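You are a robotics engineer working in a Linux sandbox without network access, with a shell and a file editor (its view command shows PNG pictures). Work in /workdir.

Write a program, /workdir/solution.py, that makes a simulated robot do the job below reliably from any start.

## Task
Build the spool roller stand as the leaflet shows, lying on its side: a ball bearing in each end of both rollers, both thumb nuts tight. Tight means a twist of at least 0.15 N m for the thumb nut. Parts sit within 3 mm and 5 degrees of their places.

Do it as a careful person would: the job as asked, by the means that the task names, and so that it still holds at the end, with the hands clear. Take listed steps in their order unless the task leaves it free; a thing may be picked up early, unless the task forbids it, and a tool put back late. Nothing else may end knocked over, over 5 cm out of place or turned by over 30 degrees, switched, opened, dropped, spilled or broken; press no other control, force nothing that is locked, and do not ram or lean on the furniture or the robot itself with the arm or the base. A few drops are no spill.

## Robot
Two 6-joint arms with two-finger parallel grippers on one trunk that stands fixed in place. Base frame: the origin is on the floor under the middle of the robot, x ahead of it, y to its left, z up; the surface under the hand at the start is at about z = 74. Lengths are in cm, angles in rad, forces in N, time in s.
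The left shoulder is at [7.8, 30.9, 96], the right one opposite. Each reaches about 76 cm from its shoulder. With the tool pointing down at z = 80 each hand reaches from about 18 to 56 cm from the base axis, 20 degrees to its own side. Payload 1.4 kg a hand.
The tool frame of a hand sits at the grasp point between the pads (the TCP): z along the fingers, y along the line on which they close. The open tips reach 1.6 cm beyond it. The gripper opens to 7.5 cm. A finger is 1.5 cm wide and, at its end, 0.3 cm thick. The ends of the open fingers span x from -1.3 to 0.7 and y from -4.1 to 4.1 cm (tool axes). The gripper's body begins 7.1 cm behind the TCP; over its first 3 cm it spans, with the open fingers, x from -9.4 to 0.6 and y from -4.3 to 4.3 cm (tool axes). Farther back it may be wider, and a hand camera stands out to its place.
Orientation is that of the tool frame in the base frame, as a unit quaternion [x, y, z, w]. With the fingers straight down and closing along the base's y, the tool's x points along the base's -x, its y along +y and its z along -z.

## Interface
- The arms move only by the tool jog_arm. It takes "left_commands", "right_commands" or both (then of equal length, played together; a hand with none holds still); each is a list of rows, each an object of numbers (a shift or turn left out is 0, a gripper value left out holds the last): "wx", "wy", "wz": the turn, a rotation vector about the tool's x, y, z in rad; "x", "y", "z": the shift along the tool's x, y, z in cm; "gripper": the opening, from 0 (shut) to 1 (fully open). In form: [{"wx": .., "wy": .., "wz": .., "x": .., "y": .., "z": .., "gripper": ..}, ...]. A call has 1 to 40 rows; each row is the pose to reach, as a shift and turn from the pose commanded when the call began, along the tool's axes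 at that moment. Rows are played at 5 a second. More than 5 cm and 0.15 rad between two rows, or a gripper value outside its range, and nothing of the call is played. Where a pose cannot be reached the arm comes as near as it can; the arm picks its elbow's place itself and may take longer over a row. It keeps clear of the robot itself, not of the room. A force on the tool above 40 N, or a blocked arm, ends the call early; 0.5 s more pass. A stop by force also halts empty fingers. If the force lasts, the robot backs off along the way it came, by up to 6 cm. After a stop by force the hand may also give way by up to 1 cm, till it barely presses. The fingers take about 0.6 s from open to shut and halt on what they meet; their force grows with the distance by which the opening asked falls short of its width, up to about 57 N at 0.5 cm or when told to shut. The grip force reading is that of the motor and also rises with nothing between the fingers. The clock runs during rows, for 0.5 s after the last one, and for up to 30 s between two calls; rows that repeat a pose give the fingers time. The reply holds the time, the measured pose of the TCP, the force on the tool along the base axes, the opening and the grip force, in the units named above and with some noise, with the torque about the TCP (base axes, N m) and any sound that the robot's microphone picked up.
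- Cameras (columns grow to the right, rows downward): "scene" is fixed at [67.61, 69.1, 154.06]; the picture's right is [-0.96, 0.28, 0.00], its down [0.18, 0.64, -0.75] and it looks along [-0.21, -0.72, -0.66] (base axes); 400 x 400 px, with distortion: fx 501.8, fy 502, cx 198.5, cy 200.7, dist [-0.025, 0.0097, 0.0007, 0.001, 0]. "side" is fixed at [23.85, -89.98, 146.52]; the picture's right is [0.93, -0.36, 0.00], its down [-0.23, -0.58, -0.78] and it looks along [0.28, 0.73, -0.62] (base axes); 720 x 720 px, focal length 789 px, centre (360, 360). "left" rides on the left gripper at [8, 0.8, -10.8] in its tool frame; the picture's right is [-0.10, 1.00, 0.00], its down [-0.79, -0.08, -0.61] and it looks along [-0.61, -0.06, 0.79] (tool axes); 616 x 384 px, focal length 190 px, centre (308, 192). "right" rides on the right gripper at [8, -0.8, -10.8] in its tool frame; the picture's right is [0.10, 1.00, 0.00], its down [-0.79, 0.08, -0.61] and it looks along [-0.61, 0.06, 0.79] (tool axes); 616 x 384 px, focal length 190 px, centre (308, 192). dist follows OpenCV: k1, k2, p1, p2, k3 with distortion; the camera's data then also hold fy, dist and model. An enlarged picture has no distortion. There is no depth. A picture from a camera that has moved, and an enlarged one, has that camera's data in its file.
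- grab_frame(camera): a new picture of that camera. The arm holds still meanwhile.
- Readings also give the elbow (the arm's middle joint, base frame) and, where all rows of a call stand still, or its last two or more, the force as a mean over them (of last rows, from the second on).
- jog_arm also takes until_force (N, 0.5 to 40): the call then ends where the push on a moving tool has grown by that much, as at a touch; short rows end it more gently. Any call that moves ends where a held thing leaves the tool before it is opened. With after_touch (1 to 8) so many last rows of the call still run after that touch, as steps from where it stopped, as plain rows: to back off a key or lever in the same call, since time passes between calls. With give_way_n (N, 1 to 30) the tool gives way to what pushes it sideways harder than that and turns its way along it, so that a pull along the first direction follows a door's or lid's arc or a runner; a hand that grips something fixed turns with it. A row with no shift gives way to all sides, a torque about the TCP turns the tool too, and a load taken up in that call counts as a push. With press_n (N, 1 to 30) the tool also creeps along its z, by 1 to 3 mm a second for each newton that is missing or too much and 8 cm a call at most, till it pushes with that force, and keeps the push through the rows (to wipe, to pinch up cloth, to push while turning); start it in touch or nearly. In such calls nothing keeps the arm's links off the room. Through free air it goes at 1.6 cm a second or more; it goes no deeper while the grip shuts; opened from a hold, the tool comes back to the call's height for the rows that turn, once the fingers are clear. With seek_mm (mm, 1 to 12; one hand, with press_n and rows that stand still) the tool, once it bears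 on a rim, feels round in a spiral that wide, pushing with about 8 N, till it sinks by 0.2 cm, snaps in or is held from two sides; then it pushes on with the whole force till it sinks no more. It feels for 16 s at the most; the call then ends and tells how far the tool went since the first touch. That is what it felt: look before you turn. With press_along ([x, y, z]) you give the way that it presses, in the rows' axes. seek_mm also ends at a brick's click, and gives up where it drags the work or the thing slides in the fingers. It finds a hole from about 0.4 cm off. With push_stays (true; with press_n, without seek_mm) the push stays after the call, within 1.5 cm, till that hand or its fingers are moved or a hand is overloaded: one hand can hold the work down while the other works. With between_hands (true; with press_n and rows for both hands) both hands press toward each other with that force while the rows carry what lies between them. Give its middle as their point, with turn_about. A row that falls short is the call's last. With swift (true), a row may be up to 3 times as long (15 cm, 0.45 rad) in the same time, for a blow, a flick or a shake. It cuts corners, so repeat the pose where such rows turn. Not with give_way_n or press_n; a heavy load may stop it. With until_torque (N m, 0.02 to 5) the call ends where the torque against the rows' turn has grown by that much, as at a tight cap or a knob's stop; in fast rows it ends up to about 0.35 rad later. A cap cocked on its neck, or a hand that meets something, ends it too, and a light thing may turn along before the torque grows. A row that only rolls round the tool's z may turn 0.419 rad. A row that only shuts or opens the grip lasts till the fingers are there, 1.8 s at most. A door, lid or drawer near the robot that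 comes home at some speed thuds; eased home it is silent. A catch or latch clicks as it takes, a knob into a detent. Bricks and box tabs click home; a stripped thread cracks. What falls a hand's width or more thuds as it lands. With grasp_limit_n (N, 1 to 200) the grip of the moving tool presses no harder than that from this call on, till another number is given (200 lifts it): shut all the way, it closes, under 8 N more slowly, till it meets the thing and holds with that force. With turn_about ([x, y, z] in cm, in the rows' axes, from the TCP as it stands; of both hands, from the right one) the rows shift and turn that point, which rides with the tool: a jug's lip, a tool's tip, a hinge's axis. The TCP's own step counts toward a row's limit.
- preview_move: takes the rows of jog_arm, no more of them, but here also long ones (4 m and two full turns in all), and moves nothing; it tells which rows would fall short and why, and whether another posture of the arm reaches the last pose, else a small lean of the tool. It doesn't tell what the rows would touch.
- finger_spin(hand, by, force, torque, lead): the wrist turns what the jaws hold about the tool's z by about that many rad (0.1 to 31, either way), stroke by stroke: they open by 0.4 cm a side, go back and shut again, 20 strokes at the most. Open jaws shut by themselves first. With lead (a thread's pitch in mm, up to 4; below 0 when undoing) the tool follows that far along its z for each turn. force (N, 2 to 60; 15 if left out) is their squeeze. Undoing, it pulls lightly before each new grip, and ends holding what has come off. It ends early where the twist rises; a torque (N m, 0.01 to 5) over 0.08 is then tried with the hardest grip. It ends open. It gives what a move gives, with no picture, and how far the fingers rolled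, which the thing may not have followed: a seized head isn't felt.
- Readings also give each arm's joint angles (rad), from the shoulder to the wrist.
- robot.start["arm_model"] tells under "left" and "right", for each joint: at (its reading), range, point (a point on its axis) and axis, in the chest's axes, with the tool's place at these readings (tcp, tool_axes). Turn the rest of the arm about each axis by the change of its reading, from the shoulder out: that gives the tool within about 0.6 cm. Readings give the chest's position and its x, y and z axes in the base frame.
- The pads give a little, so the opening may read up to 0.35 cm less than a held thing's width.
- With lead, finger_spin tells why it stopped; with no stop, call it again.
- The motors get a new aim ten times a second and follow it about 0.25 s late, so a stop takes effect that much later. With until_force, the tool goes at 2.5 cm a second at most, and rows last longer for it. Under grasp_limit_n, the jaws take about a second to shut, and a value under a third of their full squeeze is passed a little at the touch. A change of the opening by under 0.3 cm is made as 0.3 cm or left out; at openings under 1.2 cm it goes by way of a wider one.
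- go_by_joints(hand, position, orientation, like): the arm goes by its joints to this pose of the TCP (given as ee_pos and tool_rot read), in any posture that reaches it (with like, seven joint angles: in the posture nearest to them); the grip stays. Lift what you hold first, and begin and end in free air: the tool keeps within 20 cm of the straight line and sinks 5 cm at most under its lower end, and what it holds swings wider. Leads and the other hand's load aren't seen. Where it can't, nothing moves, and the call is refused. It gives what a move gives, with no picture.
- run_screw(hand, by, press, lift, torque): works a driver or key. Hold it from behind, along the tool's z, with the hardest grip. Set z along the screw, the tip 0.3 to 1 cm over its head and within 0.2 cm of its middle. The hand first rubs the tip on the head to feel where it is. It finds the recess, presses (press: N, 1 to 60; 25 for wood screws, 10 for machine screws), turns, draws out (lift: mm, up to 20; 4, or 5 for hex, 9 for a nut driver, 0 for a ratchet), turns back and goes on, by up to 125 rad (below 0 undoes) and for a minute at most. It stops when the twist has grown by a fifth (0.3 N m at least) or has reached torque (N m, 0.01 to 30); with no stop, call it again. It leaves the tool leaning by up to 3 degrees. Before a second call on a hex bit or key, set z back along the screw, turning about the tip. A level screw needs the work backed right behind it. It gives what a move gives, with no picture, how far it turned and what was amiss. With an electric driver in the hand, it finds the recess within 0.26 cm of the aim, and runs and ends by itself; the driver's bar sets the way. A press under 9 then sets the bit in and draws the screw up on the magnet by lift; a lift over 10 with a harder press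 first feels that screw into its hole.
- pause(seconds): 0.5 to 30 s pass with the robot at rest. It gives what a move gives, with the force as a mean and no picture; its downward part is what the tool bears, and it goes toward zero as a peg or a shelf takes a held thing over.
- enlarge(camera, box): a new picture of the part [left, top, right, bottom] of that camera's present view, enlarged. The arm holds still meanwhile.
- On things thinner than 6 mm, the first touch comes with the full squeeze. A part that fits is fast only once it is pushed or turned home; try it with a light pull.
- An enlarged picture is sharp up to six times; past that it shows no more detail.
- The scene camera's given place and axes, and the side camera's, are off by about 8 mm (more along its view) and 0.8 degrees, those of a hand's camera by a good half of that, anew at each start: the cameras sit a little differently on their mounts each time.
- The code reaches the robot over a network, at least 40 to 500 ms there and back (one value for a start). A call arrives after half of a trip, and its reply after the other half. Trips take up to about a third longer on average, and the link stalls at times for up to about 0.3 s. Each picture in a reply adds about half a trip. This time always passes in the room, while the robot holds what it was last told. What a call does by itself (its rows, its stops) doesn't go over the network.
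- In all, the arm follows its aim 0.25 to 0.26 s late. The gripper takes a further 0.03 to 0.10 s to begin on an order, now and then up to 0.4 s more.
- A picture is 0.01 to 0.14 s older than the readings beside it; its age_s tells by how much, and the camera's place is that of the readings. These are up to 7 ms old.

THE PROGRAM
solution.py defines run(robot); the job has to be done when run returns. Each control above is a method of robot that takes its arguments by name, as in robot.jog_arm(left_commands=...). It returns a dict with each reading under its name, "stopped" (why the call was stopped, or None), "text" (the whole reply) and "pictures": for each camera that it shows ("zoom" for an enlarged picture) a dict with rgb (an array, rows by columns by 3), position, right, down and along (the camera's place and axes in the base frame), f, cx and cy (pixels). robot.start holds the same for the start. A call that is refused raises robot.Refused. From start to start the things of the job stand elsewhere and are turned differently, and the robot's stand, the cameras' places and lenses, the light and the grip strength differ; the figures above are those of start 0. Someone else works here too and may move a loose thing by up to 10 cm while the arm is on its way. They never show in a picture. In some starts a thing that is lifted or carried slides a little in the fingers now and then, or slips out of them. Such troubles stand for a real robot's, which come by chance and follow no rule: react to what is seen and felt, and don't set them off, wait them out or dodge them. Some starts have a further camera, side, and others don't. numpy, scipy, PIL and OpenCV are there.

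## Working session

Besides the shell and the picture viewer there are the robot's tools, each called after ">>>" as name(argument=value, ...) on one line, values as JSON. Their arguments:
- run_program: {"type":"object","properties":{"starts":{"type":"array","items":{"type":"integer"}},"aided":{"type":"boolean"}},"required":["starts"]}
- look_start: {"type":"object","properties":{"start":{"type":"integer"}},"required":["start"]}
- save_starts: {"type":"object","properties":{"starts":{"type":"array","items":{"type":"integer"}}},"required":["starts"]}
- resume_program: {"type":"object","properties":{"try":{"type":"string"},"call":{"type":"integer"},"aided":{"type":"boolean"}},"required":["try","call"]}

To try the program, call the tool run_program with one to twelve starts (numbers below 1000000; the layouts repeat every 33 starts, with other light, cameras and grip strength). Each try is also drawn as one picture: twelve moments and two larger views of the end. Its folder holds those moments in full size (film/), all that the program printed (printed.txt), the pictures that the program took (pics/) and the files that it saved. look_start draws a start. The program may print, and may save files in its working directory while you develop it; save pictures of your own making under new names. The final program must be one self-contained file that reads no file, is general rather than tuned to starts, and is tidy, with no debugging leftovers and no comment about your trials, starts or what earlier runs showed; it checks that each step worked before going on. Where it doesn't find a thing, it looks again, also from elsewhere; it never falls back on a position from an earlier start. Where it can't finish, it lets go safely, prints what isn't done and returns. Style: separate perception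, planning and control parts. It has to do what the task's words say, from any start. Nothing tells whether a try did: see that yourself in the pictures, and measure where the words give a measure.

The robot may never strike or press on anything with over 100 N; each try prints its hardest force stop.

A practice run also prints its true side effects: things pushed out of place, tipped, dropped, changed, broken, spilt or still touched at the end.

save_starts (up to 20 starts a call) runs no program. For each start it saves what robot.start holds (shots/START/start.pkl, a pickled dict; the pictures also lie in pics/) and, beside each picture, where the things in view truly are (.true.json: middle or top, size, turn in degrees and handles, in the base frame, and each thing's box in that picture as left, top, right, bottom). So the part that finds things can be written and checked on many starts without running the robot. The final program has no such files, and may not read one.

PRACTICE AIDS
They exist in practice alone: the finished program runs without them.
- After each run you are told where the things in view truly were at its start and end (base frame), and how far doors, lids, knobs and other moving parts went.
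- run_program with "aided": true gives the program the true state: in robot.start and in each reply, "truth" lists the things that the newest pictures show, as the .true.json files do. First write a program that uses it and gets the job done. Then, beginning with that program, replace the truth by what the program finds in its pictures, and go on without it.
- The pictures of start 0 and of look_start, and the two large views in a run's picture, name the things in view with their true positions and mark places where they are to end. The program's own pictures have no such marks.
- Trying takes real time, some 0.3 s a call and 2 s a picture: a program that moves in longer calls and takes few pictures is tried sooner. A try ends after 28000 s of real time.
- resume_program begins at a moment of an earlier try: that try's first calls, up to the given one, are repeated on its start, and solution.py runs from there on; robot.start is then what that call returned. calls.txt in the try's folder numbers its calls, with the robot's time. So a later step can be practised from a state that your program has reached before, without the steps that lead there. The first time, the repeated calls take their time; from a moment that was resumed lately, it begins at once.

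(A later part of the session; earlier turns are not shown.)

```bash
cd /workdir; cat src/f_plan.py
```

```text
# ======================================================================================
# Planning: ways to hold each part
# ======================================================================================

FULL_OPENING = 7.5
POINTING_DOWN = np.diag([-1.0, 1.0, -1.0])
JOINT_MARGIN = 0.04


class Trouble(Exception):
    """A step did not work out."""


class Missing(Trouble):
    """A thing is not where it was."""

    def __init__(self, thing):
        super().__init__(f"the {thing.shape.name} is not where it was")
        self.thing = thing


class Dropped(Trouble):
    """A part has left the fingers."""

    def __init__(self, shape, place):
        super().__init__(f"the {shape.name} has left the fingers")
        self.shape, self.place = shape, place


def tool_rotation(course, tilt=0.0, roll=0.0):
    """Fingers down and the camera behind them, then tilted forward along the course and rolled sideways."""
    return rot_z(course) @ rot([0, -tilt, 0]) @ POINTING_DOWN @ rot([roll, 0, 0])


def course_of(tool):
    return float(np.arctan2(-tool[0, 1], tool[1, 1]))


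def tilt_of(tool):
    return float(np.arctan2(-tool[2, 0], -tool[2, 2]))


@dataclass
class Hold:
    """The tool's pose in a part's axes, the part's width between the pads, and the opening to come with."""
    tool: np.ndarray
    width: float
    opening: float
    cost: float


def pinch(point, course, tilt, width, spare, roll=0.0, cost=0.0):
    """A hold whose fingertips come down to the level of this point, on both sides of it."""
    rotation = tool_rotation(course, tilt, roll)
    contact = np.array([0.05 + 0.5 * tilt, 0, 1.6])
    place = np.asarray(point) + UP * (0.55 - contact[0]) * np.sin(tilt) - rotation @ contact
    return Hold(pose(place, rotation), width, min(width + spare, FULL_OPENING), cost)


def tilted(point, course, width, spare, best, most=45):
    """Holds at all tilts; those near the best one, in degrees, cost least."""
    return [pinch(point, course, tilt * DEG, width, spare, cost=((tilt - best) / 22) ** 2)
            for tilt in range(0, most + 1, 5)]


def side_plate_holds():
    holds = []
    for along, tilt, roll in itertools.product((0, -5.8, 5.8), (0, 10, 20, 30, 40), (0, -6, 6, -11, 11, -15, 15)):
        cost = ((tilt - 10) / 22) ** 2 + abs(along) / 2 + abs(roll) / 2
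        holds.append(pinch((along, 0, -0.25), 0, tilt * DEG, Plate.width, 1.8, roll * DEG, cost))
    return holds


HOLDS = {
    AXLE_PLATE: [hold for course in np.arange(0, 360, 15) * DEG for hold in tilted((Plate.pitch, 0, 7.0), course, 0.8, 2.6, 10)],
    SIDE_PLATE: side_plate_holds(),
    BRACE: tilted((0, 0, 6.4), np.pi / 2, Brace.width, 1.8, 15),
    ROLLER: tilted((0, 0, 6.5), 0, 2 * Roller.flange_radius, 1.8, 15),
    BEARING: tilted((0, 0, 0.12), 0, 2 * Bearing.radius, 1.6, 10, 40),
    NUT: tilted((0, 0, 0.25), 0, 2 * Nut.radius, 1.6, 0, 40),
}


def nut_tool(place, course, tilt):
    """The tool's pose for turning the nut whose underside is at this place."""
    return pinch(place + 0.5 * UP, course, tilt, 0, 0).tool


def steadying_holds(end):
    """Holds on one end of the side plate that lean away from the other end, in the stand's axes."""
    return tilted((end * 6.3, 0, 8.3), np.pi * (end > 0), Plate.width, 1.8, 50, 65)[6:]


@dataclass
class Sweep:
    """How a hand turns a nut: the tool's tilt, and the courses at which a stroke begins and ends."""
    hand: str
    tilt: float
    first: float
    last: float

    @property
    def span(self):
        return self.first - self.last


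def equivalents(shape, where):
    """All poses in which the part would look the same."""
    step = shape.symmetry or 15 * DEG
    return np.array([where @ pose(rotation=rot_z(turn)) for turn in np.arange(0, 2 * np.pi - 1e-6, step)])


# ======================================================================================
# Planning: reach, clearance and paths
# ======================================================================================

class Planner:
    """Chooses holds, places and paths from what is believed."""
    TRAVEL_LEVEL = BENCH + 12.5       # no part on the bench reaches up to here
    RUN_IN = 0.9
    BACK_OFF = np.array([0.011, 0, 0, 0, 0.03, 0.04])

    def __init__(self, belief, bench):
        self.belief, self.bench = belief, bench

    def obstacles(self, without=()):
        """Points on the known parts, and points on whatever else covers the bench."""
        parts = [apply(t.pose, t.shape.skin()) for t in self.belief.things if t not in without]
        return np.vstack(parts + [np.zeros((0, 3))]), self.bench.clutter()

    @staticmethod
    def clearance(tool, opening, obstacles):
        """The gaps that the fingers leave, and that the rest of the hand leaves."""
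        parts, clutter = (apply(inv(tool), p[np.linalg.norm(p - tool[:3, 3], axis=1) < 34]) for p in obstacles)
        fingers = gripper_solids(opening)[:-1]
        near = parts[np.linalg.norm(parts, axis=1) < 14]
        finger_gap = min(solid.distance(near).min(initial=9.0) for solid in fingers)
        everything = np.vstack([parts, clutter])
        hand_gap = min(min(solid.distance(everything).min(initial=9.0), apply(tool, solid.skin)[:, 2].min() - BENCH)
                       for solid in (GRIPPER_BODY, HAND_CAMERA, WRIST))
        return finger_gap, hand_gap

    def reach_costs(self, hand, tools, rises):
        """What each of these tool poses costs in posture, when the tool has to be that much higher too."""
        costs = 0.0
        for rise in rises:
            joints, room = self.belief.joints_for(hand, pose(UP * rise) @ tools)
            elbow = np.clip(np.abs(joints[..., 2] - 1.7) - 0.8, 0, None)
            awkward = 4 * np.clip(0.2 - room, 0, None) + 0.15 * joints[..., 5] ** 2 + 2 * elbow
            costs = np.maximum(costs, np.where(room > JOINT_MARGIN, awkward, np.inf))
        return costs

    def best_of(self, tools, costs, opening, obstacles):
        """The cheapest of these tool poses once clearance is counted in, as its cost and index."""
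        best = np.inf, 0
        for index in np.argsort(costs):
            if costs[index] >= best[0]:
                break
            finger_gap, hand_gap = self.clearance(tools[index], opening, obstacles)
            if finger_gap > 0.05 and hand_gap > 0.3:
                best = min(best, (costs[index] + 2 * max(0.8 - finger_gap, 0) + max(2 - hand_gap, 0), index))
        return best

    def best_pose(self, hand, shape, where, tool, opening, rises, obstacles):
        """The best of the poses that look like where, for a part that is held so; gives its cost too."""
        choices = equivalents(shape, where)
        tools = choices @ tool
        cost, index = self.best_of(tools, self.reach_costs(hand, tools, rises), opening, obstacles)
        return cost, choices[index]

    def transfer(self, thing, goal, rises, holds=None, hands=HANDS):
        """The best hand and hold to take the thing to the goal; the hold is given in the thing's present axes."""
        obstacles = self.obstacles([thing])
        holds = HOLDS[thing.shape] if holds is None else holds
        grips = np.array([hold.tool for hold in holds])[:, None]
        starts = equivalents(thing.shape, thing.pose)
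        picks, places = starts @ grips, equivalents(thing.shape, goal) @ grips
        best = np.inf, None, None
        for hand in hands:
            pick_costs, place_costs = self.reach_costs(hand, picks, (0, 3)), self.reach_costs(hand, places, rises)
            bounds = pick_costs.min(1) + place_costs.min(1) + [hold.cost for hold in holds]
            for k in np.argsort(bounds):
                if bounds[k] >= best[0]:
                    break
                hold = holds[k]
                pick_cost, index = self.best_of(picks[k], pick_costs[k], hold.opening, obstacles)
                place_cost, _ = self.best_of(places[k], place_costs[k], hold.width + 0.7, obstacles)
                if pick_cost + place_cost + hold.cost < best[0]:
                    best = pick_cost + place_cost + hold.cost, hand, replace(hold, tool=inv(thing.pose) @ picks[k, index])
        return best

    def spot_costs(self, plate, spots):
        """How ill these poses suit the stand: far from a hand, askew between the hands, or short of room."""
        bare = (self.bench.bare | self.bench.beneath(plate.shape, plate.pose, 1.0)) & (self.bench.inland > 1.5)
        for thing in self.belief.things:
            if thing is not plate:
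                bare &= ~self.bench.beneath(thing.shape, thing.pose, 1.5 if thing.shape.height > 5 else 0.5)
        outline = np.einsum("sij,nj->sni", spots[:, :3, :3], PLATE.skin()[::4]) + spots[:, None, :3, 3]
        room = self.bench.distances(bare)[self.bench.index(outline)].min(1)
        axles = spots[:, None, :2, 3] + spots[:, None, :2, 0] * [[-Plate.pitch], [Plate.pitch]]
        far = np.max([np.linalg.norm(axles - chain.shoulder[:2], axis=-1).max(1) for chain in self.belief.chains.values()], 0)
        askew = np.arcsin(np.clip(np.abs(spots[:, 0, 0]), 0, 1))
        costs = (np.clip(far - 47, 0, None) / 8) ** 2 + (askew / (28 * DEG)) ** 3 + (np.clip(5 - room, 0, None) / 3) ** 2
        return np.where(room > 0.9, costs, np.inf)

    def work_spots(self, plate):
        """Better poses for the stand than its present one, the best first."""
        grid = itertools.product(np.arange(33, 56), np.arange(-18, 19), np.arange(60, 121, 7.5) * DEG)
        spots = np.array([plate.pose] + [pose((x, y, BENCH), rot_z(turn)) for x, y, turn in grid])
        costs = self.spot_costs(plate, spots)
        chosen = []
        for index in np.argsort(costs):
            if costs[index] + 0.8 >= costs[0] or len(chosen) == 6:
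                break
            if all(norm(spots[index, :3, 3] - other[:3, 3]) > 2.5 for other in chosen):
                chosen.append(spots[index])
        return chosen

    def vantage(self, hand, point, swerve=0.0):
        """A pose from which the hand's camera sees this point clear of the fingers."""
        course = self.belief.chains[hand].bearing(point) + swerve
        for tilt in np.arange(0, 36, 5) * DEG:
            rotation = tool_rotation(course, tilt)
            camera = rotation @ Belief.CAMERA_AT
            ahead = (18 + camera[2]) * np.tan(tilt + 22 * DEG)
            place = np.r_[point[:2] - camera[:2] - ahead * radial(course)[:2], BENCH + 18]
            tool = pose(np.maximum(place, [26, -np.inf, 0]), rotation)
            if self.belief.joints_for(hand, tool)[1] > JOINT_MARGIN:
                break
        return tool

    @staticmethod
    def gap_between(tools, openings):
        """The room that two hands leave between them."""
        solids = [[s.moved(tool) for s in gripper_solids(opening) + [HAND_CAMERA, WRIST]]
                  for tool, opening in zip(tools, openings)]
        skins = [np.vstack([solid.skin for solid in hand]) for hand in solids]
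        return min(solid.distance(skin).min() for hand, skin in zip(solids, skins[::-1]) for solid in hand)

    def sweep(self, hand, place, tilts, most, partner=None):
        """The best stroke, of at most that angle, for a nut at this place; partner is the other tool's pose."""
        obstacles = self.obstacles()
        step = 10 * DEG
        courses = self.belief.chains[hand].bearing(place) + step * np.arange(-11, 12)
        best = np.inf, None
        for tilt in tilts:
            tools = np.array([nut_tool(place, course, tilt) for course in courses])
            costs = self.reach_costs(hand, tools, (-0.7, 2.5))
            for k in np.flatnonzero(np.isfinite(costs)):
                gap = self.clearance(tools[k], 2 * Nut.radius + 1.2, obstacles)[1]
                if partner is not None:
                    gap = min(gap, self.gap_between((tools[k], partner), (4.0, Plate.width)) - 1.2)
                costs[k] += max(2 - gap, 0) if gap > 0.3 else np.inf
            for count in range(2, round(most / step) + 1):
                means = np.convolve(costs, np.ones(count + 1) / (count + 1), "valid")
                cost = means.min() + most / (count * step) - 1 + tilt ** 2
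                if cost < best[0]:
                    best = cost, Sweep(hand, tilt, courses[means.argmin() + count], courses[means.argmin()])
        return best

    def teamwork(self, stand, end):
        """How one hand steadies the stand while the other tightens the nut at this end: cost, hold and sweep."""
        place = apply(stand, (end * Plate.pitch, 0, Nut.seat))
        holds = steadying_holds(-end)
        tools = stand @ np.array([hold.tool for hold in holds])
        hand = "left" if place[1] > stand[1, 3] else "right"
        costs = self.reach_costs(OTHER[hand], tools, (0, 3)) + [hold.cost for hold in holds]
        cost, index = self.best_of(tools, costs, holds[0].opening, self.obstacles())
        if np.isinf(cost):
            return cost, None, None
        extra, sweep = self.sweep(hand, place, np.arange(0, 41, 10) * DEG, 60 * DEG, tools[index])
        return cost + extra, holds[index], sweep

    def arc(self, hand, start, centre, angle, step, sink=0.0):
        """Joints that turn the tool clockwise about the vertical through a point while it sinks; and its last pose."""
        shares = np.linspace(0, 1, int(abs(angle) / step) + 2)[1:]
        tools = np.array([pose(centre - UP * sink * s, rot_z(-angle * s)) @ pose(-centre) @ start for s in shares])
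        return self.eased(hand, tools), tools[-1]

    def eased(self, hand, targets):
        """Joints for these poses, each tilted outward and drawn inward as far as it takes to reach it."""
        chain = self.belief.chains[hand]
        joints, room = self.belief.joints_for(hand, targets)
        for tilt in np.arange(2, 60, 2) * DEG:
            short = np.flatnonzero(room < JOINT_MARGIN / 2)
            if not len(short):
                return joints
            outward = radial(chain.bearing(targets[short, :3, 3]))
            turns = Rotation.from_rotvec(np.cross(outward, UP) * tilt).as_matrix()
            places = targets[short, :3, 3] - outward * max(tilt - 20 * DEG, 0) * 20
            joints[short], room[short] = self.belief.joints_for(hand, poses(places, turns @ targets[short, :3, :3]))
        raise Trouble(f"the {hand} hand cannot reach {targets[-1, :3, 3].round(1)}")

    def line(self, hand, target, step, start=None):
        """Joints along a straight line, in steps of about that many cm."""
        start = self.belief.tool(hand) if start is None else start
        change = difference(start, target)
        count = int(np.ceil(max(norm(change[:3]) / step, norm(change[3:]) / min(0.08 * step, 0.11), 1e-3)))
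        return self.eased(hand, np.array([stepped(start, change * k / count) for k in range(1, count + 1)]))

    def lifted(self, hand, tool):
        """The same pose, raised till the hand and its load pass over everything."""
        points = [FINGERS[1][0].skin, HAND_CAMERA.skin]
        load = self.belief.loads[hand]
        if load:
            points.append(apply(load.pose, load.shape.skin()))
        return shifted(tool, UP * max(0.0, self.TRAVEL_LEVEL - apply(tool, np.vstack(points))[:, 2].min()))

    def route(self, hand, target):
        """Joints along a path that rises, swings across and comes straight down on the target."""
        start = self.belief.tool(hand)
        rise = self.line(hand, self.lifted(hand, start), 1.8)
        gate = shifted(target, UP * self.RUN_IN)
        above = self.lifted(hand, gate)
        descent = np.vstack([self.eased(hand, above[None]), self.line(hand, gate, 1.8, above)])
        shares = np.linspace(0, 1, 200)[:, None]
        joints = rise[-1] + (descent[0] - rise[-1]) * shares
        tools = self.belief.tool(hand, joints)
        spans = np.array([difference(a, b) for a, b in itertools.pairwise(tools)])
        length = np.maximum(np.linalg.norm(spans[:, :3], axis=1) / 3.2, np.linalg.norm(spans[:, 3:], axis=1) / 0.11)
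        count = int(np.ceil(1.25 * length.sum())) + 1
        phases = np.linspace(0, 1, count + 1)[1:]
        picked = np.searchsorted(np.cumsum(length), (phases - 0.25 * np.sin(2 * np.pi * phases) / (2 * np.pi)) * length.sum())
        swing = self.eased(hand, np.array([self.lifted(hand, tool) for tool in tools[np.minimum(picked, 199)]]))
        return np.vstack([rise, swing, descent, self.run_in(hand, self.eased(hand, target[None])[0], self.BACK_OFF)])

    def run_in(self, hand, goal, back_off):
        """The last stretch to a goal, on which each joint moves the same way every time and so takes up its play."""
        gate = self.eased(hand, shifted(self.belief.tool(hand, goal), UP * self.RUN_IN)[None])[0]
        drops, sides = np.array([[1, 1, 1, 0.8, 0.55, 0.3, 0.1, 0], [1, 1, 1, 0.6, 0.25, 0, 0, 0]])[..., None]
        return goal + (gate - goal) * drops - back_off * sides

    def correction(self, hand, target, point):
        """A hop that brings a point on the tool to where the target has it, sparing the sticky wrist if it can."""
        joints = self.belief.joints[hand]
        change = self.eased(hand, target[None])[0] - joints
        if np.abs(change[4:]).max() > 0.009:
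            return self.run_in(hand, joints + change, self.BACK_OFF)
        tool, motion = self.belief.chains[hand].motion(joints)
        effect = np.diag([1, 1, 1, 3, 3, 3]) @ carried(tool[:3, :3] @ point, np.eye(3)) @ motion
        change[:4] += np.linalg.lstsq(effect[:, :4], effect[:, 4:] @ change[4:], rcond=None)[0]
        change[4:] = 0
        return self.run_in(hand, joints + change, self.BACK_OFF * [1, 0, 0, 0, 0, 0])
```

```bash
cd /workdir; cat src/i_scout.py src/j_fitter.py
```

```text
# ======================================================================================
# The job: finding the parts
# ======================================================================================

NEEDED = {AXLE_PLATE: 1, SIDE_PLATE: 1, BRACE: 1, ROLLER: 2, NUT: 2, BEARING: 4}


def kind_of(shape):
    return PLATE if isinstance(shape, Plate) else shape


class Scout:
    """Looks over the bench for parts, and keeps count of how often each has been seen or missed."""
    VIEWS = (((40, 16, 93), 45, 0), ((46, 40, 93), 55, 5), ((47, 24, 93), -20, 10),      # place, course and tilt
             ((40, 8, 93), -70, 0), ((29, 16, 93), 0, 0))                                # of the left hand

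    def __init__(self, cell):
        self.cell, self.belief, self.planner = cell, cell.belief, cell.planner
        self.votes = collections.Counter()

    def views(self, hand):
        side = SIDES[hand]
        return [pose((x, side * y, z), tool_rotation(side * course * DEG, tilt * DEG))
                for (x, y, z), course, tilt in self.VIEWS]

    def calibrate(self, hand):
        for view in self.views(hand):
            self.cell.travel(hand, view)
            if self.cell.eyes[hand].calibrate():
                return
        raise Trouble(f"the {hand} camera does not show the fingers clearly")

    def survey(self):
        shots = []
        for hand in HANDS:
            self.cell.park(OTHER[hand])
            self.calibrate(hand)
            shots += [(hand, self.look_from(hand, view, LOOKS), self.belief.joints[hand]) for view in self.views(hand)]
        self.sort_out()
        self.cell.bench.draw([self.cell.eyes[hand].aim(picture, self.belief.tool(hand, joints))
                              for hand, picture, joints in shots])

    def look_from(self, hand, view, kinds):
        if norm(difference(self.cell.tool(hand), view)) > 1.5:
            self.cell.travel(hand, view)
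        eye = self.cell.eyes[hand]
        picture = eye.snap()
        masks = colour_masks(picture)
        for thing in sorted(self.belief.things, key=lambda thing: thing.shape.depth_error):
            if self.votes[thing] and norm(thing.place - picture.pose[:3, 3]) < 55 and eye.share_in_view(thing) > 0.8:
                self.votes[thing] += 1 if eye.locate(thing, [picture]) or eye.locate(thing) else -1
                if not self.votes[thing]:
                    self.belief.remove(thing)
        for kind in kinds:
            for where in sightings(eye.aim(picture), masks, kind, kind.rests[0]):
                self.check(eye, kind, where, picture)
        return picture

    def taken(self, kind, where, but=None):
        """Whether a known part of this kind is at this place."""
        return any(norm(thing.place[:2] - where[:2, 3]) < min(2 * LOOKS[kind].spread, 5.0)
                   for thing in self.belief.things if thing is not but and kind_of(thing.shape) is kind)

    def check(self, eye, kind, where, picture):
        """Takes a sighting into the belief if a close-up bears it out."""
        if self.taken(kind, where):
            return
        thing = self.belief.add(kind, where, 1.0, *((0.15, 0.6) if kind is PLATE else (2.0, 0.02)))
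        if eye.share_in_view(thing) > 0.8 and eye.examine(thing, [picture]).good(0.55, 10):
            fit = eye.examine(thing, [eye.snap(apply(where, kind.skin()), 2.0)])
            if fit.good(0.7) and not self.taken(kind, fit.pose, thing) and self.belief.correct(eye.hand, thing, fit):
                self.votes[thing] = 1
                return
        self.belief.remove(thing)

    def sort_out(self):
        """Tells the plates apart by their height, and keeps the parts that have been seen most often."""
        for plate in self.belief.all(PLATE):
            plate.shape = AXLE_PLATE if plate.place[2] < BENCH + PLATE.rests[0] else SIDE_PLATE
        for shape, count in NEEDED.items():
            for thing in sorted(self.belief.all(shape), key=lambda thing: -self.votes[thing])[count:]:
                self.belief.remove(thing)
        for plate in self.belief.all(AXLE_PLATE) + self.belief.all(SIDE_PLATE):
            self.belief.rest_at(plate, plate.shape.rests[0])

    def nearer_hand(self, point):
        return min(HANDS, key=lambda hand: norm(point[:2] - self.belief.chains[hand].shoulder[:2]))

    def search(self, shape, near):
        """Looks for one more part of this shape: around a place, and then all over the bench."""
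        known = len(self.belief.all(shape))
        first = self.nearer_hand(near)
        views = [(first, self.planner.vantage(first, near, swerve * DEG)) for swerve in (0, 50, -50)]
        views += [(hand, view) for hand in (first, OTHER[first]) for view in self.views(hand)]
        for hand, view in views:
            self.cell.park(OTHER[hand])
            self.look_from(hand, view, [kind_of(shape)])
            if len(self.belief.all(shape)) > known:
                return
        raise Trouble(f"a {shape.name} is nowhere to be seen")


# ======================================================================================
# The job: taking a part and fitting it
# ======================================================================================

GRIP_DOUBT = doubt_of(0.3, 0.04, 0.3, 0.01, 0.1, 0.01)


@dataclass
class Seat:
    """Where a part belongs on the stand, and how far above that it first touches and is let go."""
    shape: Shape
    pose: np.ndarray
    entry: float
    release: float

    @property
    def span(self):
        """How far from the part's middle its fit is decided."""
        return {SIDE_PLATE: Plate.pitch, BRACE: Brace.tab_width / 2}.get(self.shape, 0.0)

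    @property
    def tolerance(self):
        return 0.07 if self.span else 0.11

    @property
    def slack(self):
        """How far above its height of release the part may stay."""
        return 0.7 if self.shape is BEARING else 0.4

    @property
    def rises(self):
        return 0, self.entry - self.release + 2.5

    def goal(self, stand):
        return stand.pose @ shifted(self.pose, UP * self.release)


def seated(shape, end, height, release, touch=AxlePlate.height):
    return Seat(shape, pose((end * Plate.pitch, 0, height)), touch - height, release)


ENDS = (-1, 1)
SEATS = [*(seated(BEARING, end, 0.9, 0.8) for end in ENDS),
         seated(BRACE, 0, 0.1, -0.1, touch=Plate.thickness),
         *(seated(ROLLER, end, 1.0, -0.1) for end in ENDS),
         *(seated(BEARING, end, 7.7, 0.75) for end in ENDS),
         seated(SIDE_PLATE, 0, 8.5, -0.1)]


def gripped(in_hand, hold):
    """Flat pads centre a part between them and take its roll away."""
    contact = apply(hold.tool, FINGERTIPS)
    axis = in_hand[:3, 2]
    rotation = turn_between(axis, axis * [1, 0, 1]) @ in_hand[:3, :3]
    return pose(apply(in_hand, contact) * [1, 0, 1] - rotation @ contact, rotation)


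class Fitter:
    """Takes parts and puts them on the stand."""

    def __init__(self, cell):
        self.cell, self.belief, self.planner = cell, cell.belief, cell.planner

    def holder_of(self, shape):
        return next((hand for hand, load in self.belief.loads.items() if load and load.shape is shape), None)

    def pick(self, hand, thing, hold):
        cell = self.cell
        cell.park(OTHER[hand])
        cell.reach_for(hand, thing, hold, max(thing.shape.height + 3.2 - hold.tool[2, 3], 2.5))
        in_hand = gripped(inv(cell.tool(hand)) @ thing.pose, hold)
        cell.shut(hand, hold.width, thing.shape.name)
        self.belief.loads[hand] = Load(thing.shape, in_hand, cell.arms[hand].width)
        self.belief.remove(thing)
        if thing.place[2] < BENCH + 0.3:
            cell.bench.bare |= cell.bench.beneath(thing.shape, thing.pose, 1.0)
        cell.rise(hand, 3.0)
        self.belief.arm_pushed(hand)
        self.locate_load(hand)

    def locate_load(self, hand, picture=None):
        eye = self.cell.eyes[hand]
        if not (eye.locate_load(GRIP_DOUBT, picture) or eye.locate_load(9 * GRIP_DOUBT)):
            raise Trouble(f"the {self.belief.loads[hand].shape.name} does not show in the fingers")

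    def best_goal(self, hand, goal, rises):
        """Of the poses that look like this one, that in which the hand puts its load down best."""
        load = self.belief.loads[hand]
        return self.planner.best_pose(hand, load.shape, goal, inv(load.pose), load.width + 1.0, rises,
                                      self.planner.obstacles())[1]

    def set_down(self, hand, goal):
        """Stands the load on the bench."""
        cell, load = self.cell, self.belief.loads[hand]
        goal = self.best_goal(hand, goal, (0, 2))
        cell.travel(hand, shifted(goal, 2 * UP) @ inv(load.pose))
        self.locate_load(hand)
        cell.nudge(hand, shifted(goal, UP) @ inv(load.pose))
        cell.rise(hand, BENCH - 0.25 - (cell.tool(hand) @ load.pose)[2, 3], 0.2)
        where = upright(cell.tool(hand) @ load.pose)
        cell.let_go(hand)
        thing = self.belief.add(load.shape, shifted(where, UP * (BENCH - where[2, 3])), 0.3, 0.05)
        cell.withdraw(hand)
        cell.locate(hand, thing, 0, 0)

    def settle_plate(self):
        """Brings the axle plate to where both hands can work on it, unless it stands there."""
        plate = self.belief.stand
        for spot in self.planner.work_spots(plate):
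            _, hand, hold = self.planner.transfer(plate, spot, (0, 2))
            if hand:
                self.pick(hand, plate, hold)
                self.set_down(hand, spot)
                break
        self.belief.stand.shape = Stand()

    def fetch(self, seat):
        """Takes up the handiest part for this seat; tells which hand has it."""
        plans = [self.planner.transfer(thing, seat.goal(self.belief.stand), seat.rises) + (thing,)
                 for thing in self.belief.all(seat.shape)]
        _, hand, hold, thing = min(plans, key=lambda plan: plan[0])
        if hand is None:
            raise Trouble(f"no hand can bring a {seat.shape.name} to the stand")
        self.pick(hand, thing, hold)
        return hand

    def fit(self, seat):
        hand = self.holder_of(seat.shape) or self.fetch(seat)
        stand = self.belief.stand
        goal = self.best_goal(hand, seat.goal(stand), seat.rises)
        seat = replace(seat, pose=shifted(inv(stand.pose) @ goal, -UP * seat.release))
        self.insert(hand, seat)
        self.cell.let_go(hand)
        stand.shape = stand.shape.plus(seat.shape, seat.pose)
        self.cell.rise(hand, 1.5)
        self.confirm(hand, seat)

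    def confirm(self, hand, seat):
        """Looks whether the part sits in its seat."""
        eye, stand = self.cell.eyes[hand], self.belief.stand
        pictures = [eye.close_up(stand), eye.snap(apply(stand.pose @ seat.pose, seat.shape.skin()))]
        self.cell.locate(hand, stand, 0.1, 0.01, pictures)
        step = eye.part_on_stand(seat.shape, seat.pose, pictures[1])
        return step

    def measure(self, hand, seat, shift=0.0):
        """Looks at the part in the fingers, and at the stand, which may have been pushed by about so much."""
        eye, load, stand = self.cell.eyes[hand], self.belief.loads[hand], self.belief.stand
        near = np.vstack([apply(self.cell.tool(hand) @ load.pose, load.shape.skin()),
                          apply(stand.pose @ seat.pose, UP * (seat.entry - 1.5))])
        self.belief.loosen(stand, shift, shift / 10)
        pictures = [eye.close_up(stand), eye.snap(near, 0.8)]
        self.locate_load(hand, pictures[1])
        self.cell.locate(hand, stand, 0, 0, pictures)

    def offset(self, hand, seat):
        return difference(self.belief.stand.pose @ seat.pose, self.cell.tool(hand) @ self.belief.loads[hand].pose)

    def above(self, hand, seat, rise):
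        return self.belief.stand.pose @ shifted(seat.pose, UP * rise) @ inv(self.belief.loads[hand].pose)

    def miss(self, hand, seat):
        """How far the part's worst point is beside its way down."""
        offset = self.offset(hand, seat)
        return np.hypot(offset[0], abs(offset[1]) + abs(offset[5]) * seat.span)

    def approach(self, hand, seat):
        """Brings the part over its seat, by way of a place from which the side plate does not hide the stand."""
        self.belief.loosen(self.belief.stand, 0.2, 0.02)
        if seat.shape is SIDE_PLATE:
            target = self.above(hand, seat, seat.entry + 2.0)
            ahead, aside = unit(target[:3, :2].T * [1, 1, 0]) * [[-1], [1]]
            views = np.array([shifted(target, ahead * a + aside * b) for a in (0, 2, 4) for b in (-8, -6.5, 6.5, 8)])
            costs = 0.1 * self.planner.reach_costs(hand, views, (0,)) + 0.01 * np.linalg.norm(views - target, axis=(1, 2))
            costs -= [self.cell.eyes[hand].share_in_view(self.belief.stand, view) for view in views]
            self.cell.travel(hand, views[costs.argmin()])
            self.measure(hand, seat)
        self.cell.travel(hand, self.above(hand, seat, seat.entry + 1.5))
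        self.measure(hand, seat)

    def line_up(self, hand, seat):
        for count in range(1, 6):
            point = self.belief.loads[hand].pose[:3, 3]
            self.cell.nudge(hand, self.above(hand, seat, seat.entry + 0.4), point, 1 / count)
            self.measure(hand, seat)
            if self.miss(hand, seat) < seat.tolerance:
                return

    def lower(self, hand, seat, start, first, last, step):
        """Moves the part along the vertical through a pose of the tool, from one height over its seat to another."""
        level = (inv(self.belief.stand.pose @ seat.pose) @ start @ self.belief.loads[hand].pose)[2, 3]
        self.cell.slide(hand, shifted(start, UP * (last - level)), step, shifted(start, UP * (first - level)))

    def sinks_to(self, hand, seat, rise):
        """Whether the part has got down to this height over its seat; a look decides if the readings cannot."""
        if self.offset(hand, seat)[2] - rise > 0.12:
            self.belief.arm_pushed(hand)
            self.measure(hand, seat, 0.1)
        return self.offset(hand, seat)[2] - rise < 0.4

    def insert(self, hand, seat):
        self.approach(hand, seat)
        for _ in range(4):
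            self.line_up(hand, seat)
            start, level = self.cell.tool(hand), self.offset(hand, seat)[2]
            inside = max(seat.entry - 0.75, seat.release)
            self.lower(hand, seat, start, level, inside, 0.14)
            level = inside
            if self.sinks_to(hand, seat, inside):
                if inside - seat.release > 2:
                    self.lower(hand, seat, start, level, seat.release + 1.2, 0.5)
                    level = seat.release + 1.2
                if level > seat.release:
                    self.lower(hand, seat, start, level, seat.release, 0.14)
                    level = seat.release
                self.belief.arm_pushed(hand)
                self.measure(hand, seat, 0.1)
                if self.offset(hand, seat)[2] < seat.release + seat.slack:
                    return
            self.lower(hand, seat, start, level, seat.entry + 1.3, 0.4)
            self.measure(hand, seat, 0.2)
        raise Trouble(f"the {seat.shape.name} does not go in")
```

```bash
cd /workdir; cat src/k_nuts.py src/l_job.py dev/h.py; cat dev/ed.py dev/build.py solution.py
```

```text
# ======================================================================================
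# The job: the thumb nuts
# ======================================================================================

class Spinner:
    """Starts the thumb nuts, runs them down and tightens them, stroke by stroke."""
    OPENING = 2 * Nut.radius + 1.1
    TILTS, LONGEST = np.arange(0, 41, 10) * DEG, 160 * DEG
    NEARLY_HOME = 0.085           # from this height over its seat on, a nut could take the stand along
    TIGHT = 0.16                  # the twist that both hands have to feel, in N m

    def __init__(self, cell, fitter):
        self.cell, self.belief, self.planner, self.fitter = cell, cell.belief, cell.planner, fitter
        self.counted, self.seen = {}, {}       # each nut's height, by its turns and by its looks

    def axle(self, end, height):
        return apply(self.belief.stand.pose, (end * Plate.pitch, 0, height))

    def height(self, end):
        return max(self.counted[end], self.seen[end] - 0.12, Nut.seat)

    def nut_pose(self, end):
        return pose((end * Plate.pitch, 0, max(self.seen[end], Nut.seat)))

    def fetch(self, seat, end):
        """Takes up the nut, with the hand and the tilt, that leave the longest first stroke."""
        plans = []
        for hand, tilt in itertools.product(HANDS, self.TILTS):
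            stroke_cost, _ = self.planner.sweep(hand, self.axle(end, Nut.start), [tilt], self.LONGEST)
            holds = [hold for hold in HOLDS[NUT] if abs(tilt_of(hold.tool) - tilt) < DEG]
            for nut in self.belief.all(NUT) if np.isfinite(stroke_cost) else []:
                cost, _, hold = self.planner.transfer(nut, seat.goal(self.belief.stand), seat.rises, holds, [hand])
                plans.append((cost + stroke_cost, hand, nut, hold))
        cost, hand, nut, hold = min(plans, key=lambda plan: plan[0], default=(np.inf, None, None, None))
        if np.isinf(cost):
            raise Trouble("no hand can bring a thumb nut to the stand")
        self.fitter.pick(hand, nut, hold)
        return hand

    def start(self, end):
        """Puts a nut on the axle and gives it its first stroke."""
        seat = seated(NUT, end, Nut.seat, Nut.start - Nut.seat)
        hand = self.fitter.holder_of(NUT) or self.fetch(seat, end)
        load, stand = self.belief.loads[hand], self.belief.stand
        _, sweep = self.planner.sweep(hand, self.axle(end, Nut.start), [tilt_of(inv(load.pose))], self.LONGEST)
        if sweep is None:
            raise Trouble("the thumb nut cannot be turned as it is held")
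        turn = sweep.first - course_of(stand.pose @ inv(load.pose))
        seat = replace(seat, pose=seat.pose @ pose(rotation=rot_z(turn)))
        self.fitter.approach(hand, seat)
        self.fitter.line_up(hand, seat)
        start = shifted(self.cell.tool(hand), UP * (seat.release - self.fitter.offset(hand, seat)[2]))
        self.counted[end] = self.seen[end] = Nut.start
        self.stroke(hand, end, start, apply(start, load.pose[:3, 3]), sweep.span, 0.6, 0.13)
        self.look(hand, end)

    def stroke(self, hand, end, start, centre, angle, press, step):
        """Presses the nut in the fingers, turns it and lets it go; gives the twist at the end of the turn."""
        cell, arm = self.cell, self.cell.arms[hand]
        low, advance = shifted(start, -UP * press), Nut.lead * angle / (2 * np.pi)
        cell.slide(hand, low, 0.2)
        path, last = self.planner.arc(hand, low, centre, angle, step, advance)
        whole = arm.follow(path, arm.lag)
        twist = (arm.twist - float(arm.reply[OTHER[hand] + "_moment"][2])) / 2
        self.counted[end] -= advance
        self.seen[end] -= advance
        if whole and press > 0.2:
            cell.slide(hand, shifted(last, UP * press), 0.3, last)
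        self.belief.loads[hand] = None
        arm.grip(self.OPENING, 3)
        self.belief.stand.shape = self.belief.stand.shape.plus(NUT, self.nut_pose(end))
        cell.rise(hand, 0.9)
        self.belief.arm_pushed(hand)
        return twist

    def look(self, hand, end):
        """Finds the stand after a stroke, and how far the nut has got."""
        eye, stand = self.cell.eyes[hand], self.belief.stand
        self.belief.loosen(stand, 0.2, 0.05)
        picture = eye.close_up(stand)
        self.cell.locate(hand, stand, 0, 0, [picture])
        step = eye.part_on_stand(NUT, self.nut_pose(end), picture)
        if step is None:
            raise Trouble("the thumb nut is not on its axle")
        self.seen[end] += 0.3 * (self.nut_pose(end)[2, 3] + step[2] - self.seen[end])

    def take_hold(self, end, sweep):
        """Closes the fingers on the nut at the beginning of a stroke; gives the tool's pose and the nut's middle."""
        cell, hand, stand = self.cell, sweep.hand, self.belief.stand
        above = nut_tool(self.axle(end, self.height(end) + 0.9), sweep.first, sweep.tilt)
        if norm(cell.tool(hand)[:2, 3] - above[:2, 3]) > 3 or abs(tilt_of(cell.tool(hand)) - sweep.tilt) > 6 * DEG:
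            cell.travel(hand, shifted(above, UP), self.OPENING)
        else:
            centre = self.axle(end, 0)
            angle = wrap(sweep.first - course_of(cell.tool(hand)) - sweep.span / 2) + sweep.span / 2
            start = nut_tool(self.axle(end, self.height(end) + 0.9), sweep.first - angle, sweep.tilt)
            cell.arms[hand].follow(self.planner.arc(hand, start, centre, -angle, 0.135)[0], cell.arms[hand].lag)
        cell.locate(hand, stand, 0.05, 0.01)
        cell.nudge(hand, nut_tool(self.axle(end, self.height(end)), sweep.first, sweep.tilt), gain=0.6)
        start = cell.tool(hand)
        cell.shut(hand, 2 * Nut.radius, NUT.name)
        across = start[:3, 1]
        centre = self.axle(end, self.height(end) + 0.9)
        return start, centre + across * ((start[:3, 3] - centre) @ across)

    def run_down(self, end):
        """Brings a nut to just above its seat, with long strokes of one hand."""
        if end not in self.counted:
            self.start(end)
        place = self.axle(end, self.height(end))
        _, sweep = min((self.planner.sweep(hand, place, self.TILTS, self.LONGEST) for hand in HANDS), key=lambda plan: plan[0])
        if sweep is None:
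            raise Trouble("no hand can turn the thumb nut")
        self.cell.park(OTHER[sweep.hand])
        for _ in range(40):
            angle = min(sweep.span, 2 * np.pi * (self.height(end) - Nut.seat - self.NEARLY_HOME) / Nut.lead)
            if angle < 40 * DEG:
                return
            self.stroke(sweep.hand, end, *self.take_hold(end, sweep), angle, 0.6 if self.height(end) > Nut.start - 0.15 else 0.2, 0.13)
            self.look(sweep.hand, end)
        raise Trouble("the thumb nut does not run down")

    def tighten(self, end):
        """One hand steadies the stand while the other turns the nut till the fingers slip on it."""
        cell, stand = self.cell, self.belief.stand
        _, hold, sweep = self.planner.teamwork(stand.pose, end)
        if sweep is None:
            raise Trouble("the hands cannot work on the stand together")
        hand, helper = sweep.hand, OTHER[sweep.hand]
        cell.park(hand)
        cell.reach_for(helper, stand, hold, 3.5)
        cell.shut(helper, hold.width, SIDE_PLATE.name)
        self.belief.arm_pushed(helper)
        self.belief.loosen(stand, 0.2, 0.02)
        firm = 0
        for _ in range(24):
            twist = self.stroke(hand, end, *self.take_hold(end, sweep), sweep.span, 0.15, 0.05)
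            self.look(hand, end)
            firm = firm + 1 if twist > self.TIGHT else 0
            if firm == 2:
                cell.park(hand)
                cell.withdraw(helper)
                return
        raise Trouble("the thumb nut does not get tight")


# ======================================================================================
# The job: the steps of the leaflet
# ======================================================================================

class Job:
    TRIES = 6

    def __init__(self, robot):
        self.cell = Cell(robot)
        self.belief = self.cell.belief
        self.scout, self.fitter = Scout(self.cell), Fitter(self.cell)
        self.spinner = Spinner(self.cell, self.fitter)

    def steps(self):
        yield "finding the parts", self.scout.survey
        yield "setting out the axle plate", self.fitter.settle_plate
        for seat in SEATS:
            yield f"fitting a {seat.shape.name}", functools.partial(self.fitter.fit, seat)
        for end in ENDS:
            yield "running down a thumb nut", functools.partial(self.spinner.run_down, end)
        for end in ENDS:
            yield "tightening a thumb nut", functools.partial(self.spinner.tighten, end)

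    def attempt(self, step):
        for tries_left in reversed(range(self.TRIES)):
            try:
                return step()
            except Trouble as trouble:
                if not tries_left:
                    raise
                self.recover(trouble)

    def recover(self, trouble):
        for hand in HANDS:
            self.cell.withdraw(hand)
        if isinstance(trouble, Missing) and not isinstance(trouble.thing.shape, AxlePlate):
            self.belief.remove(trouble.thing)
            self.scout.search(trouble.thing.shape, trouble.thing.place)
        if isinstance(trouble, Dropped):
            self.scout.search(trouble.shape, trouble.place)
"""dev harness: overlays, logging, checkpoints, repl"""
import sys,os,time,pickle,traceback,glob,io,contextlib
import numpy as np, cv2
import sol as S
np.set_printoptions(precision=2,suppress=True,linewidth=200)
class Rob:
    def __init__(s,r): s.r=r; s.start=r.start; s.n=0; s.t=0; s.truth={}; s.last=None; s.note(r.start)
    def note(s,rep):
        s.t=rep.get('t',s.t); s.last=rep
        if rep.get('truth'): s.tr=rep['truth']
    def __getattr__(s,k):
        f=getattr(s.r,k)
        if k=='Refused' or not callable(f): return f
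        def g(**kw):
            s.n+=1; rep=f(**kw); s.note(rep)
            odd=[l for l in rep['text'].split('\n') if l.strip() and not l.startswith(('left_','right_','chest','t:','left joints allow','right joints allow','truth'))]
            if k not in('enlarge','grab_frame') and (odd or G.get('text')): print(f'   [{s.n}] {k}:',' | '.join(odd) if not G.get('text') else rep['text'].replace('\n',' | '))
            if rep.get('stopped'): print(f'   [{s.n}] {k} STOPPED:',rep['stopped'])
            return rep
        return g
G=dict(rob=None,k=0,save=True)
def base(pic):
    return np.clip(pic.rgb*165,0,255).astype(np.uint8)[...,::-1].copy()
def draw(im,pic,shape,where,blockers=(),col=None):
    m=S.measure_edges(shape,where,pic,0.05,blockers)
    if m is None: return im
    px=S.outline_in(pic,shape,where,blockers).pixels
    for o,f,p in zip(m[0],m[1],px):
        c=col or ((0,255,0) if f and abs(o)<max(1,.4*m[-1][0]) else (255,0,255))
        cv2.circle(im,tuple(int(v) for v in np.round(p)),1,c,-1)
    return im
def pack(P): return dict(rgb=np.clip(P.rgb*150+.5,0,255).astype(np.uint8),pose=P.pose,f=P.f,centre=P.centre,blockers=P.blockers)
def unpack(d):
    p=d['pose']; P=S.Picture(dict(rgb=d['rgb'],position=p[:3,3],right=p[:3,0],down=p[:3,1],along=p[:3,2],f=d['f'],cx=d['centre'][0]+.5,cy=d['centre'][1]+.5),np.ones(3)/150)
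    P.blockers=d['blockers']; return P
def loadfit(path):
    shape,pics,guess,doubt,blockers,F=Un(open(path,'rb')).load()
    return shape,[unpack(d) for d in pics],guess,doubt,blockers,F
_find=S.find_shape
def find(shape,pics,guess,doubt,blockers=(),*a,**k):
    F=_find(shape,pics,guess,doubt,blockers,*a,**k)
    rob=G['rob']; G['k']+=1
    d=S.difference(guess,F.pose)
    if G.get('verbose',True): print(f"   fit {G['k']:3d} [{rob.n}] {shape.name[:10]:10s} {F.matched.sum():3d}/{len(F.matched):3d} at {F.pose[:3,3]} d {d[:3]} {d[3:]/S.DEG} sd {np.sqrt(np.diag(doubt))[:3]}")
    if G.get('dump') and (G['dump']=='all' or not F.good()):
        os.makedirs('f',exist_ok=True)
        with open(f"f/{G['k']:03d}.pkl",'wb') as f: Pk(f).dump((shape,[pack(P) for P in pics],guess,doubt,blockers,F))
    if G['save'] is True or (G['save']=='bad' and not F.good(0.7)):
        os.makedirs('f',exist_ok=True)
        for j,P in enumerate(pics):
            if P.f<200 and not G.get('wide'): continue
            cv2.imwrite(f"f/{G['k']:03d}{'_%d'%j if j else ''}_{shape.name.split()[0]}.jpg",draw(base(P),P,shape,F.pose,blockers))
    return F
S.find_shape=find
def wrap_robot(robot):
    G['rob']=Rob(robot); return G['rob']
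class Pk(pickle.Pickler):
    def persistent_id(s,o):
        if isinstance(o,Rob): return 'rob'
        for k in ('PLATE','SIDE_PLATE','AXLE_PLATE','BEARING','ROLLER','BRACE','NUT'):
            if o is getattr(S,k): return k
class Un(pickle.Unpickler):
    def persistent_load(s,k): return G['rob'] if k=='rob' else getattr(S,k)
def save(obj,name):
    with open(f'ck_{name}.pkl','wb') as f: Pk(f).dump((obj,G['rob'].n,G['k']))
    print(f"== checkpoint {name} call {G['rob'].n} t={G['rob'].t} cpu={time.process_time():.0f}")
def load(path):
    obj,n,k=Un(open(path,'rb')).load()
    if G['rob'] is not None: G['rob'].n=n
    G['k']=k
    return obj
def report(b,truth=None,votes={}):
    for t in b.things:
        e=''
        if truth:
            c=[u for u in truth if t.shape.name in u['name']]
            if c:
                u=min(c,key=lambda u:np.hypot(*(np.array(u['centre'][:2])-t.place[:2]))); e=f"err {t.place[:2]-u['centre'][:2]} {S.wrap(S.heading(t.pose)/S.DEG-u['yaw'],180) if t.shape.symmetry else 0:.1f}"
        print(t.shape.name.ljust(12),t.place,'%.0f'%(S.heading(t.pose)/S.DEG),votes.get(t),e)
    for h in S.HANDS: print(h,(b.errors[h][:3]*1000).round(0).tolist(),b.errors[h][3:,:3].round(2).tolist(),(b.errors[h][3:,3:]*1000).round(0).tolist())
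def repl(env,limit=900):
    t0=time.time()
    while time.time()-t0<limit:
        fs=sorted(glob.glob('/workdir/cmd/*.py'))
        if not fs: os.system('sleep 0.3'); continue
        code=open(fs[0]).read(); os.remove(fs[0]); out=io.StringIO()
        if code.strip()=='quit': return
        with contextlib.redirect_stdout(out):
            try: exec(code,env)
            except BaseException: print(traceback.format_exc())
        open(fs[0][:-3]+'.tmp','w').write(out.getvalue()); os.rename(fs[0][:-3]+'.tmp',fs[0][:-3]+'.out'); t0=time.time()
def tr(names,tag=''):
    out=[]
    for t in G['rob'].tr:
        if any(n in t['name'] for n in names): out.append(f"{t['name'].split()[-1] if 'plate' not in t['name'] else t['name']} {t['centre']} y{t['yaw']:.0f} t{t['tilt']} z{t['foot_top_z']}")
    print('   TRUTH',tag,' | '.join(out))
def shot(name,cam='side',pts=None,r=9):
    """enlarged outside view"""
    rob=G['rob']; pics=rob.start['pictures'] if cam in rob.start.get('pictures',{}) else None
    os.makedirs('f',exist_ok=True); G['k']+=1
    d=G.setdefault('cam_'+cam,None) or rob.grab_frame(camera=cam)['pictures'][cam]; G['cam_'+cam]=d
    P=S.Picture(d,np.ones(3)); c=P.project(np.array(pts,float)); h=max(r*P.f/S.norm(P.pose[:3,3]-pts),P.size[0]/12)
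    c=np.clip(c,h,P.size-h)
    im=rob.enlarge(camera=cam,box=[float(v) for v in np.r_[c-h,c+h]])['pictures']['zoom']['rgb']
    cv2.imwrite(f"f/{G['k']:03d}_{name}.jpg",im[...,::-1])
@contextlib.contextmanager
def logged():
    with open('log.txt','w',buffering=1) as f, contextlib.redirect_stdout(f):
        try: yield
        except Exception: print(traceback.format_exc())
    print(open('log.txt').read()[-100:])
MM=np.array([10,10,10,57.3,57.3,57.3])
def patch(cls,name,after=None,before=None):
    f=getattr(cls,name)
    def g(self,*a,**k):
        if before: before(self,*a,**k)
        r=f(self,*a,**k)
        if after: after(self,r,*a,**k)
        return r
    setattr(cls,name,g)
def rd(cell,h): r=cell.arms[h].reply; return f"F{r[h+'_force']} w{r[h+'_width']}"
def instrument():
    F,C,N=S.Fitter,S.Cell,S.Spinner; n=lambda:f"[{G['rob'].n}]"
    patch(F,'pick',before=lambda s,h,t,hold:print(f"  pick {n()} {t.shape.name} {h} at {t.place} tilt {S.tilt_of(t.pose@hold.tool)/S.DEG:.0f} course {S.course_of(t.pose@hold.tool)/S.DEG:.0f} cost {hold.cost:.1f}"))
    patch(C,'reach_for',after=lambda s,r,h,t,hold,rise:print('   pick miss',S.difference(t.pose@hold.tool,s.tool(h))*MM,rd(s,h)))
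    patch(F,'pick',after=lambda s,r,h,t,hold:print('   in hand',S.difference(S.inv(hold.tool),s.belief.loads[h].pose)*MM,rd(s.cell,h)))
    patch(F,'measure',after=lambda s,r,h,seat,*a:print('   offset',n(),s.offset(h,seat)*MM))
    patch(F,'lower',after=lambda s,r,h,seat,st,a,b,step:print(f'   lowered {b:.2f}',s.offset(h,seat)*MM,rd(s.cell,h)))
    patch(F,'set_down',before=lambda s,h,goal:print('  set down',goal[:3,3],S.heading(goal)/S.DEG))
    patch(S.Eye,'part_on_stand',after=lambda s,r,shape,*a:print('   on stand',shape.name,None if r is None else r*MM))
    def stroke(s,r,h,end,start,centre,angle,*a):
        t=[t for t in getattr(G['rob'],'tr',[]) if 'nut' in t['name'] and t['centre'][2]>80]; t=min(t,key=lambda t:S.norm(t['centre']-s.axle(end,9)),default=None)
        print(f"   stroke {n()} {h} {angle/S.DEG:.0f} tilt {S.tilt_of(start)/S.DEG:.0f} twist {r:.2f} counted {s.counted[end]:.2f} seen {s.seen[end]:.2f}",t and (t['foot_top_z'],t['yaw']),s.belief.stand.place[:2],'%.0f'%(S.heading(s.belief.stand.pose)/S.DEG))
    patch(N,'stroke',after=stroke)
    def rec(s,tr_):
        print('  TROUBLE',n(),repr(tr_))
        try: cv2.imwrite(f"f/{G['k']:03d}_trouble.jpg",G['rob'].grab_frame(camera='scene')['pictures']['scene']['rgb'][...,::-1])
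        except Exception as e: print(e)
    patch(S.Job,'recover',before=rec)
def drive(robot,ck=None,last=99):
    with logged():
        os.makedirs('f',exist_ok=True); rob=wrap_robot(robot); instrument()
        job,first=load(ck) if ck else (S.Job(rob),0)
        for k,(name,step) in enumerate(job.steps()):
            if not first<=k<=last: continue
            save((job,k),f'{k:02d}'); print('STEP',k,name)
            job.attempt(step)
            if k==0: report(job.belief,robot.start.get('truth'),job.scout.votes)
        for h in S.HANDS: job.cell.park(h)
        save((job,last+1),'end'); print('DONE')
def sub(path,a,b,n=1):
    path=path if '/' in path else [f for f in __import__('glob').glob('/workdir/src/*.py') if f.split('/')[-1].startswith(path)][0]
    s=open(path).read(); assert s.count(a)>=1,(path,a); open(path,'w').write(s.replace(a,b) if n==0 else s.replace(a,b,n))
def between(path,a,b,new):
    """replaces from the start of a up to (not including) b; b None = to the end"""
    path=path if '/' in path else [f for f in __import__('glob').glob('/workdir/src/*.py') if f.split('/')[-1].startswith(path)][0]
    s=open(path).read(); i=s.index(a); j=len(s) if b is None else s.index(b,i+1); open(path,'w').write(s[:i]+new+s[j:])
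import glob,sys
txt=''.join(open(f).read() for f in sorted(glob.glob('/workdir/src/*.py')))
open('/workdir/dev/sol.py','w').write(txt)
if len(sys.argv)>1: open('/workdir/solution.py','w').write(txt)
import sys; sys.path.insert(0,'/workdir/dev')
import h as H
def run(robot):
    H.G.update(save='bad',dump='bad')
    H.drive(robot)
```

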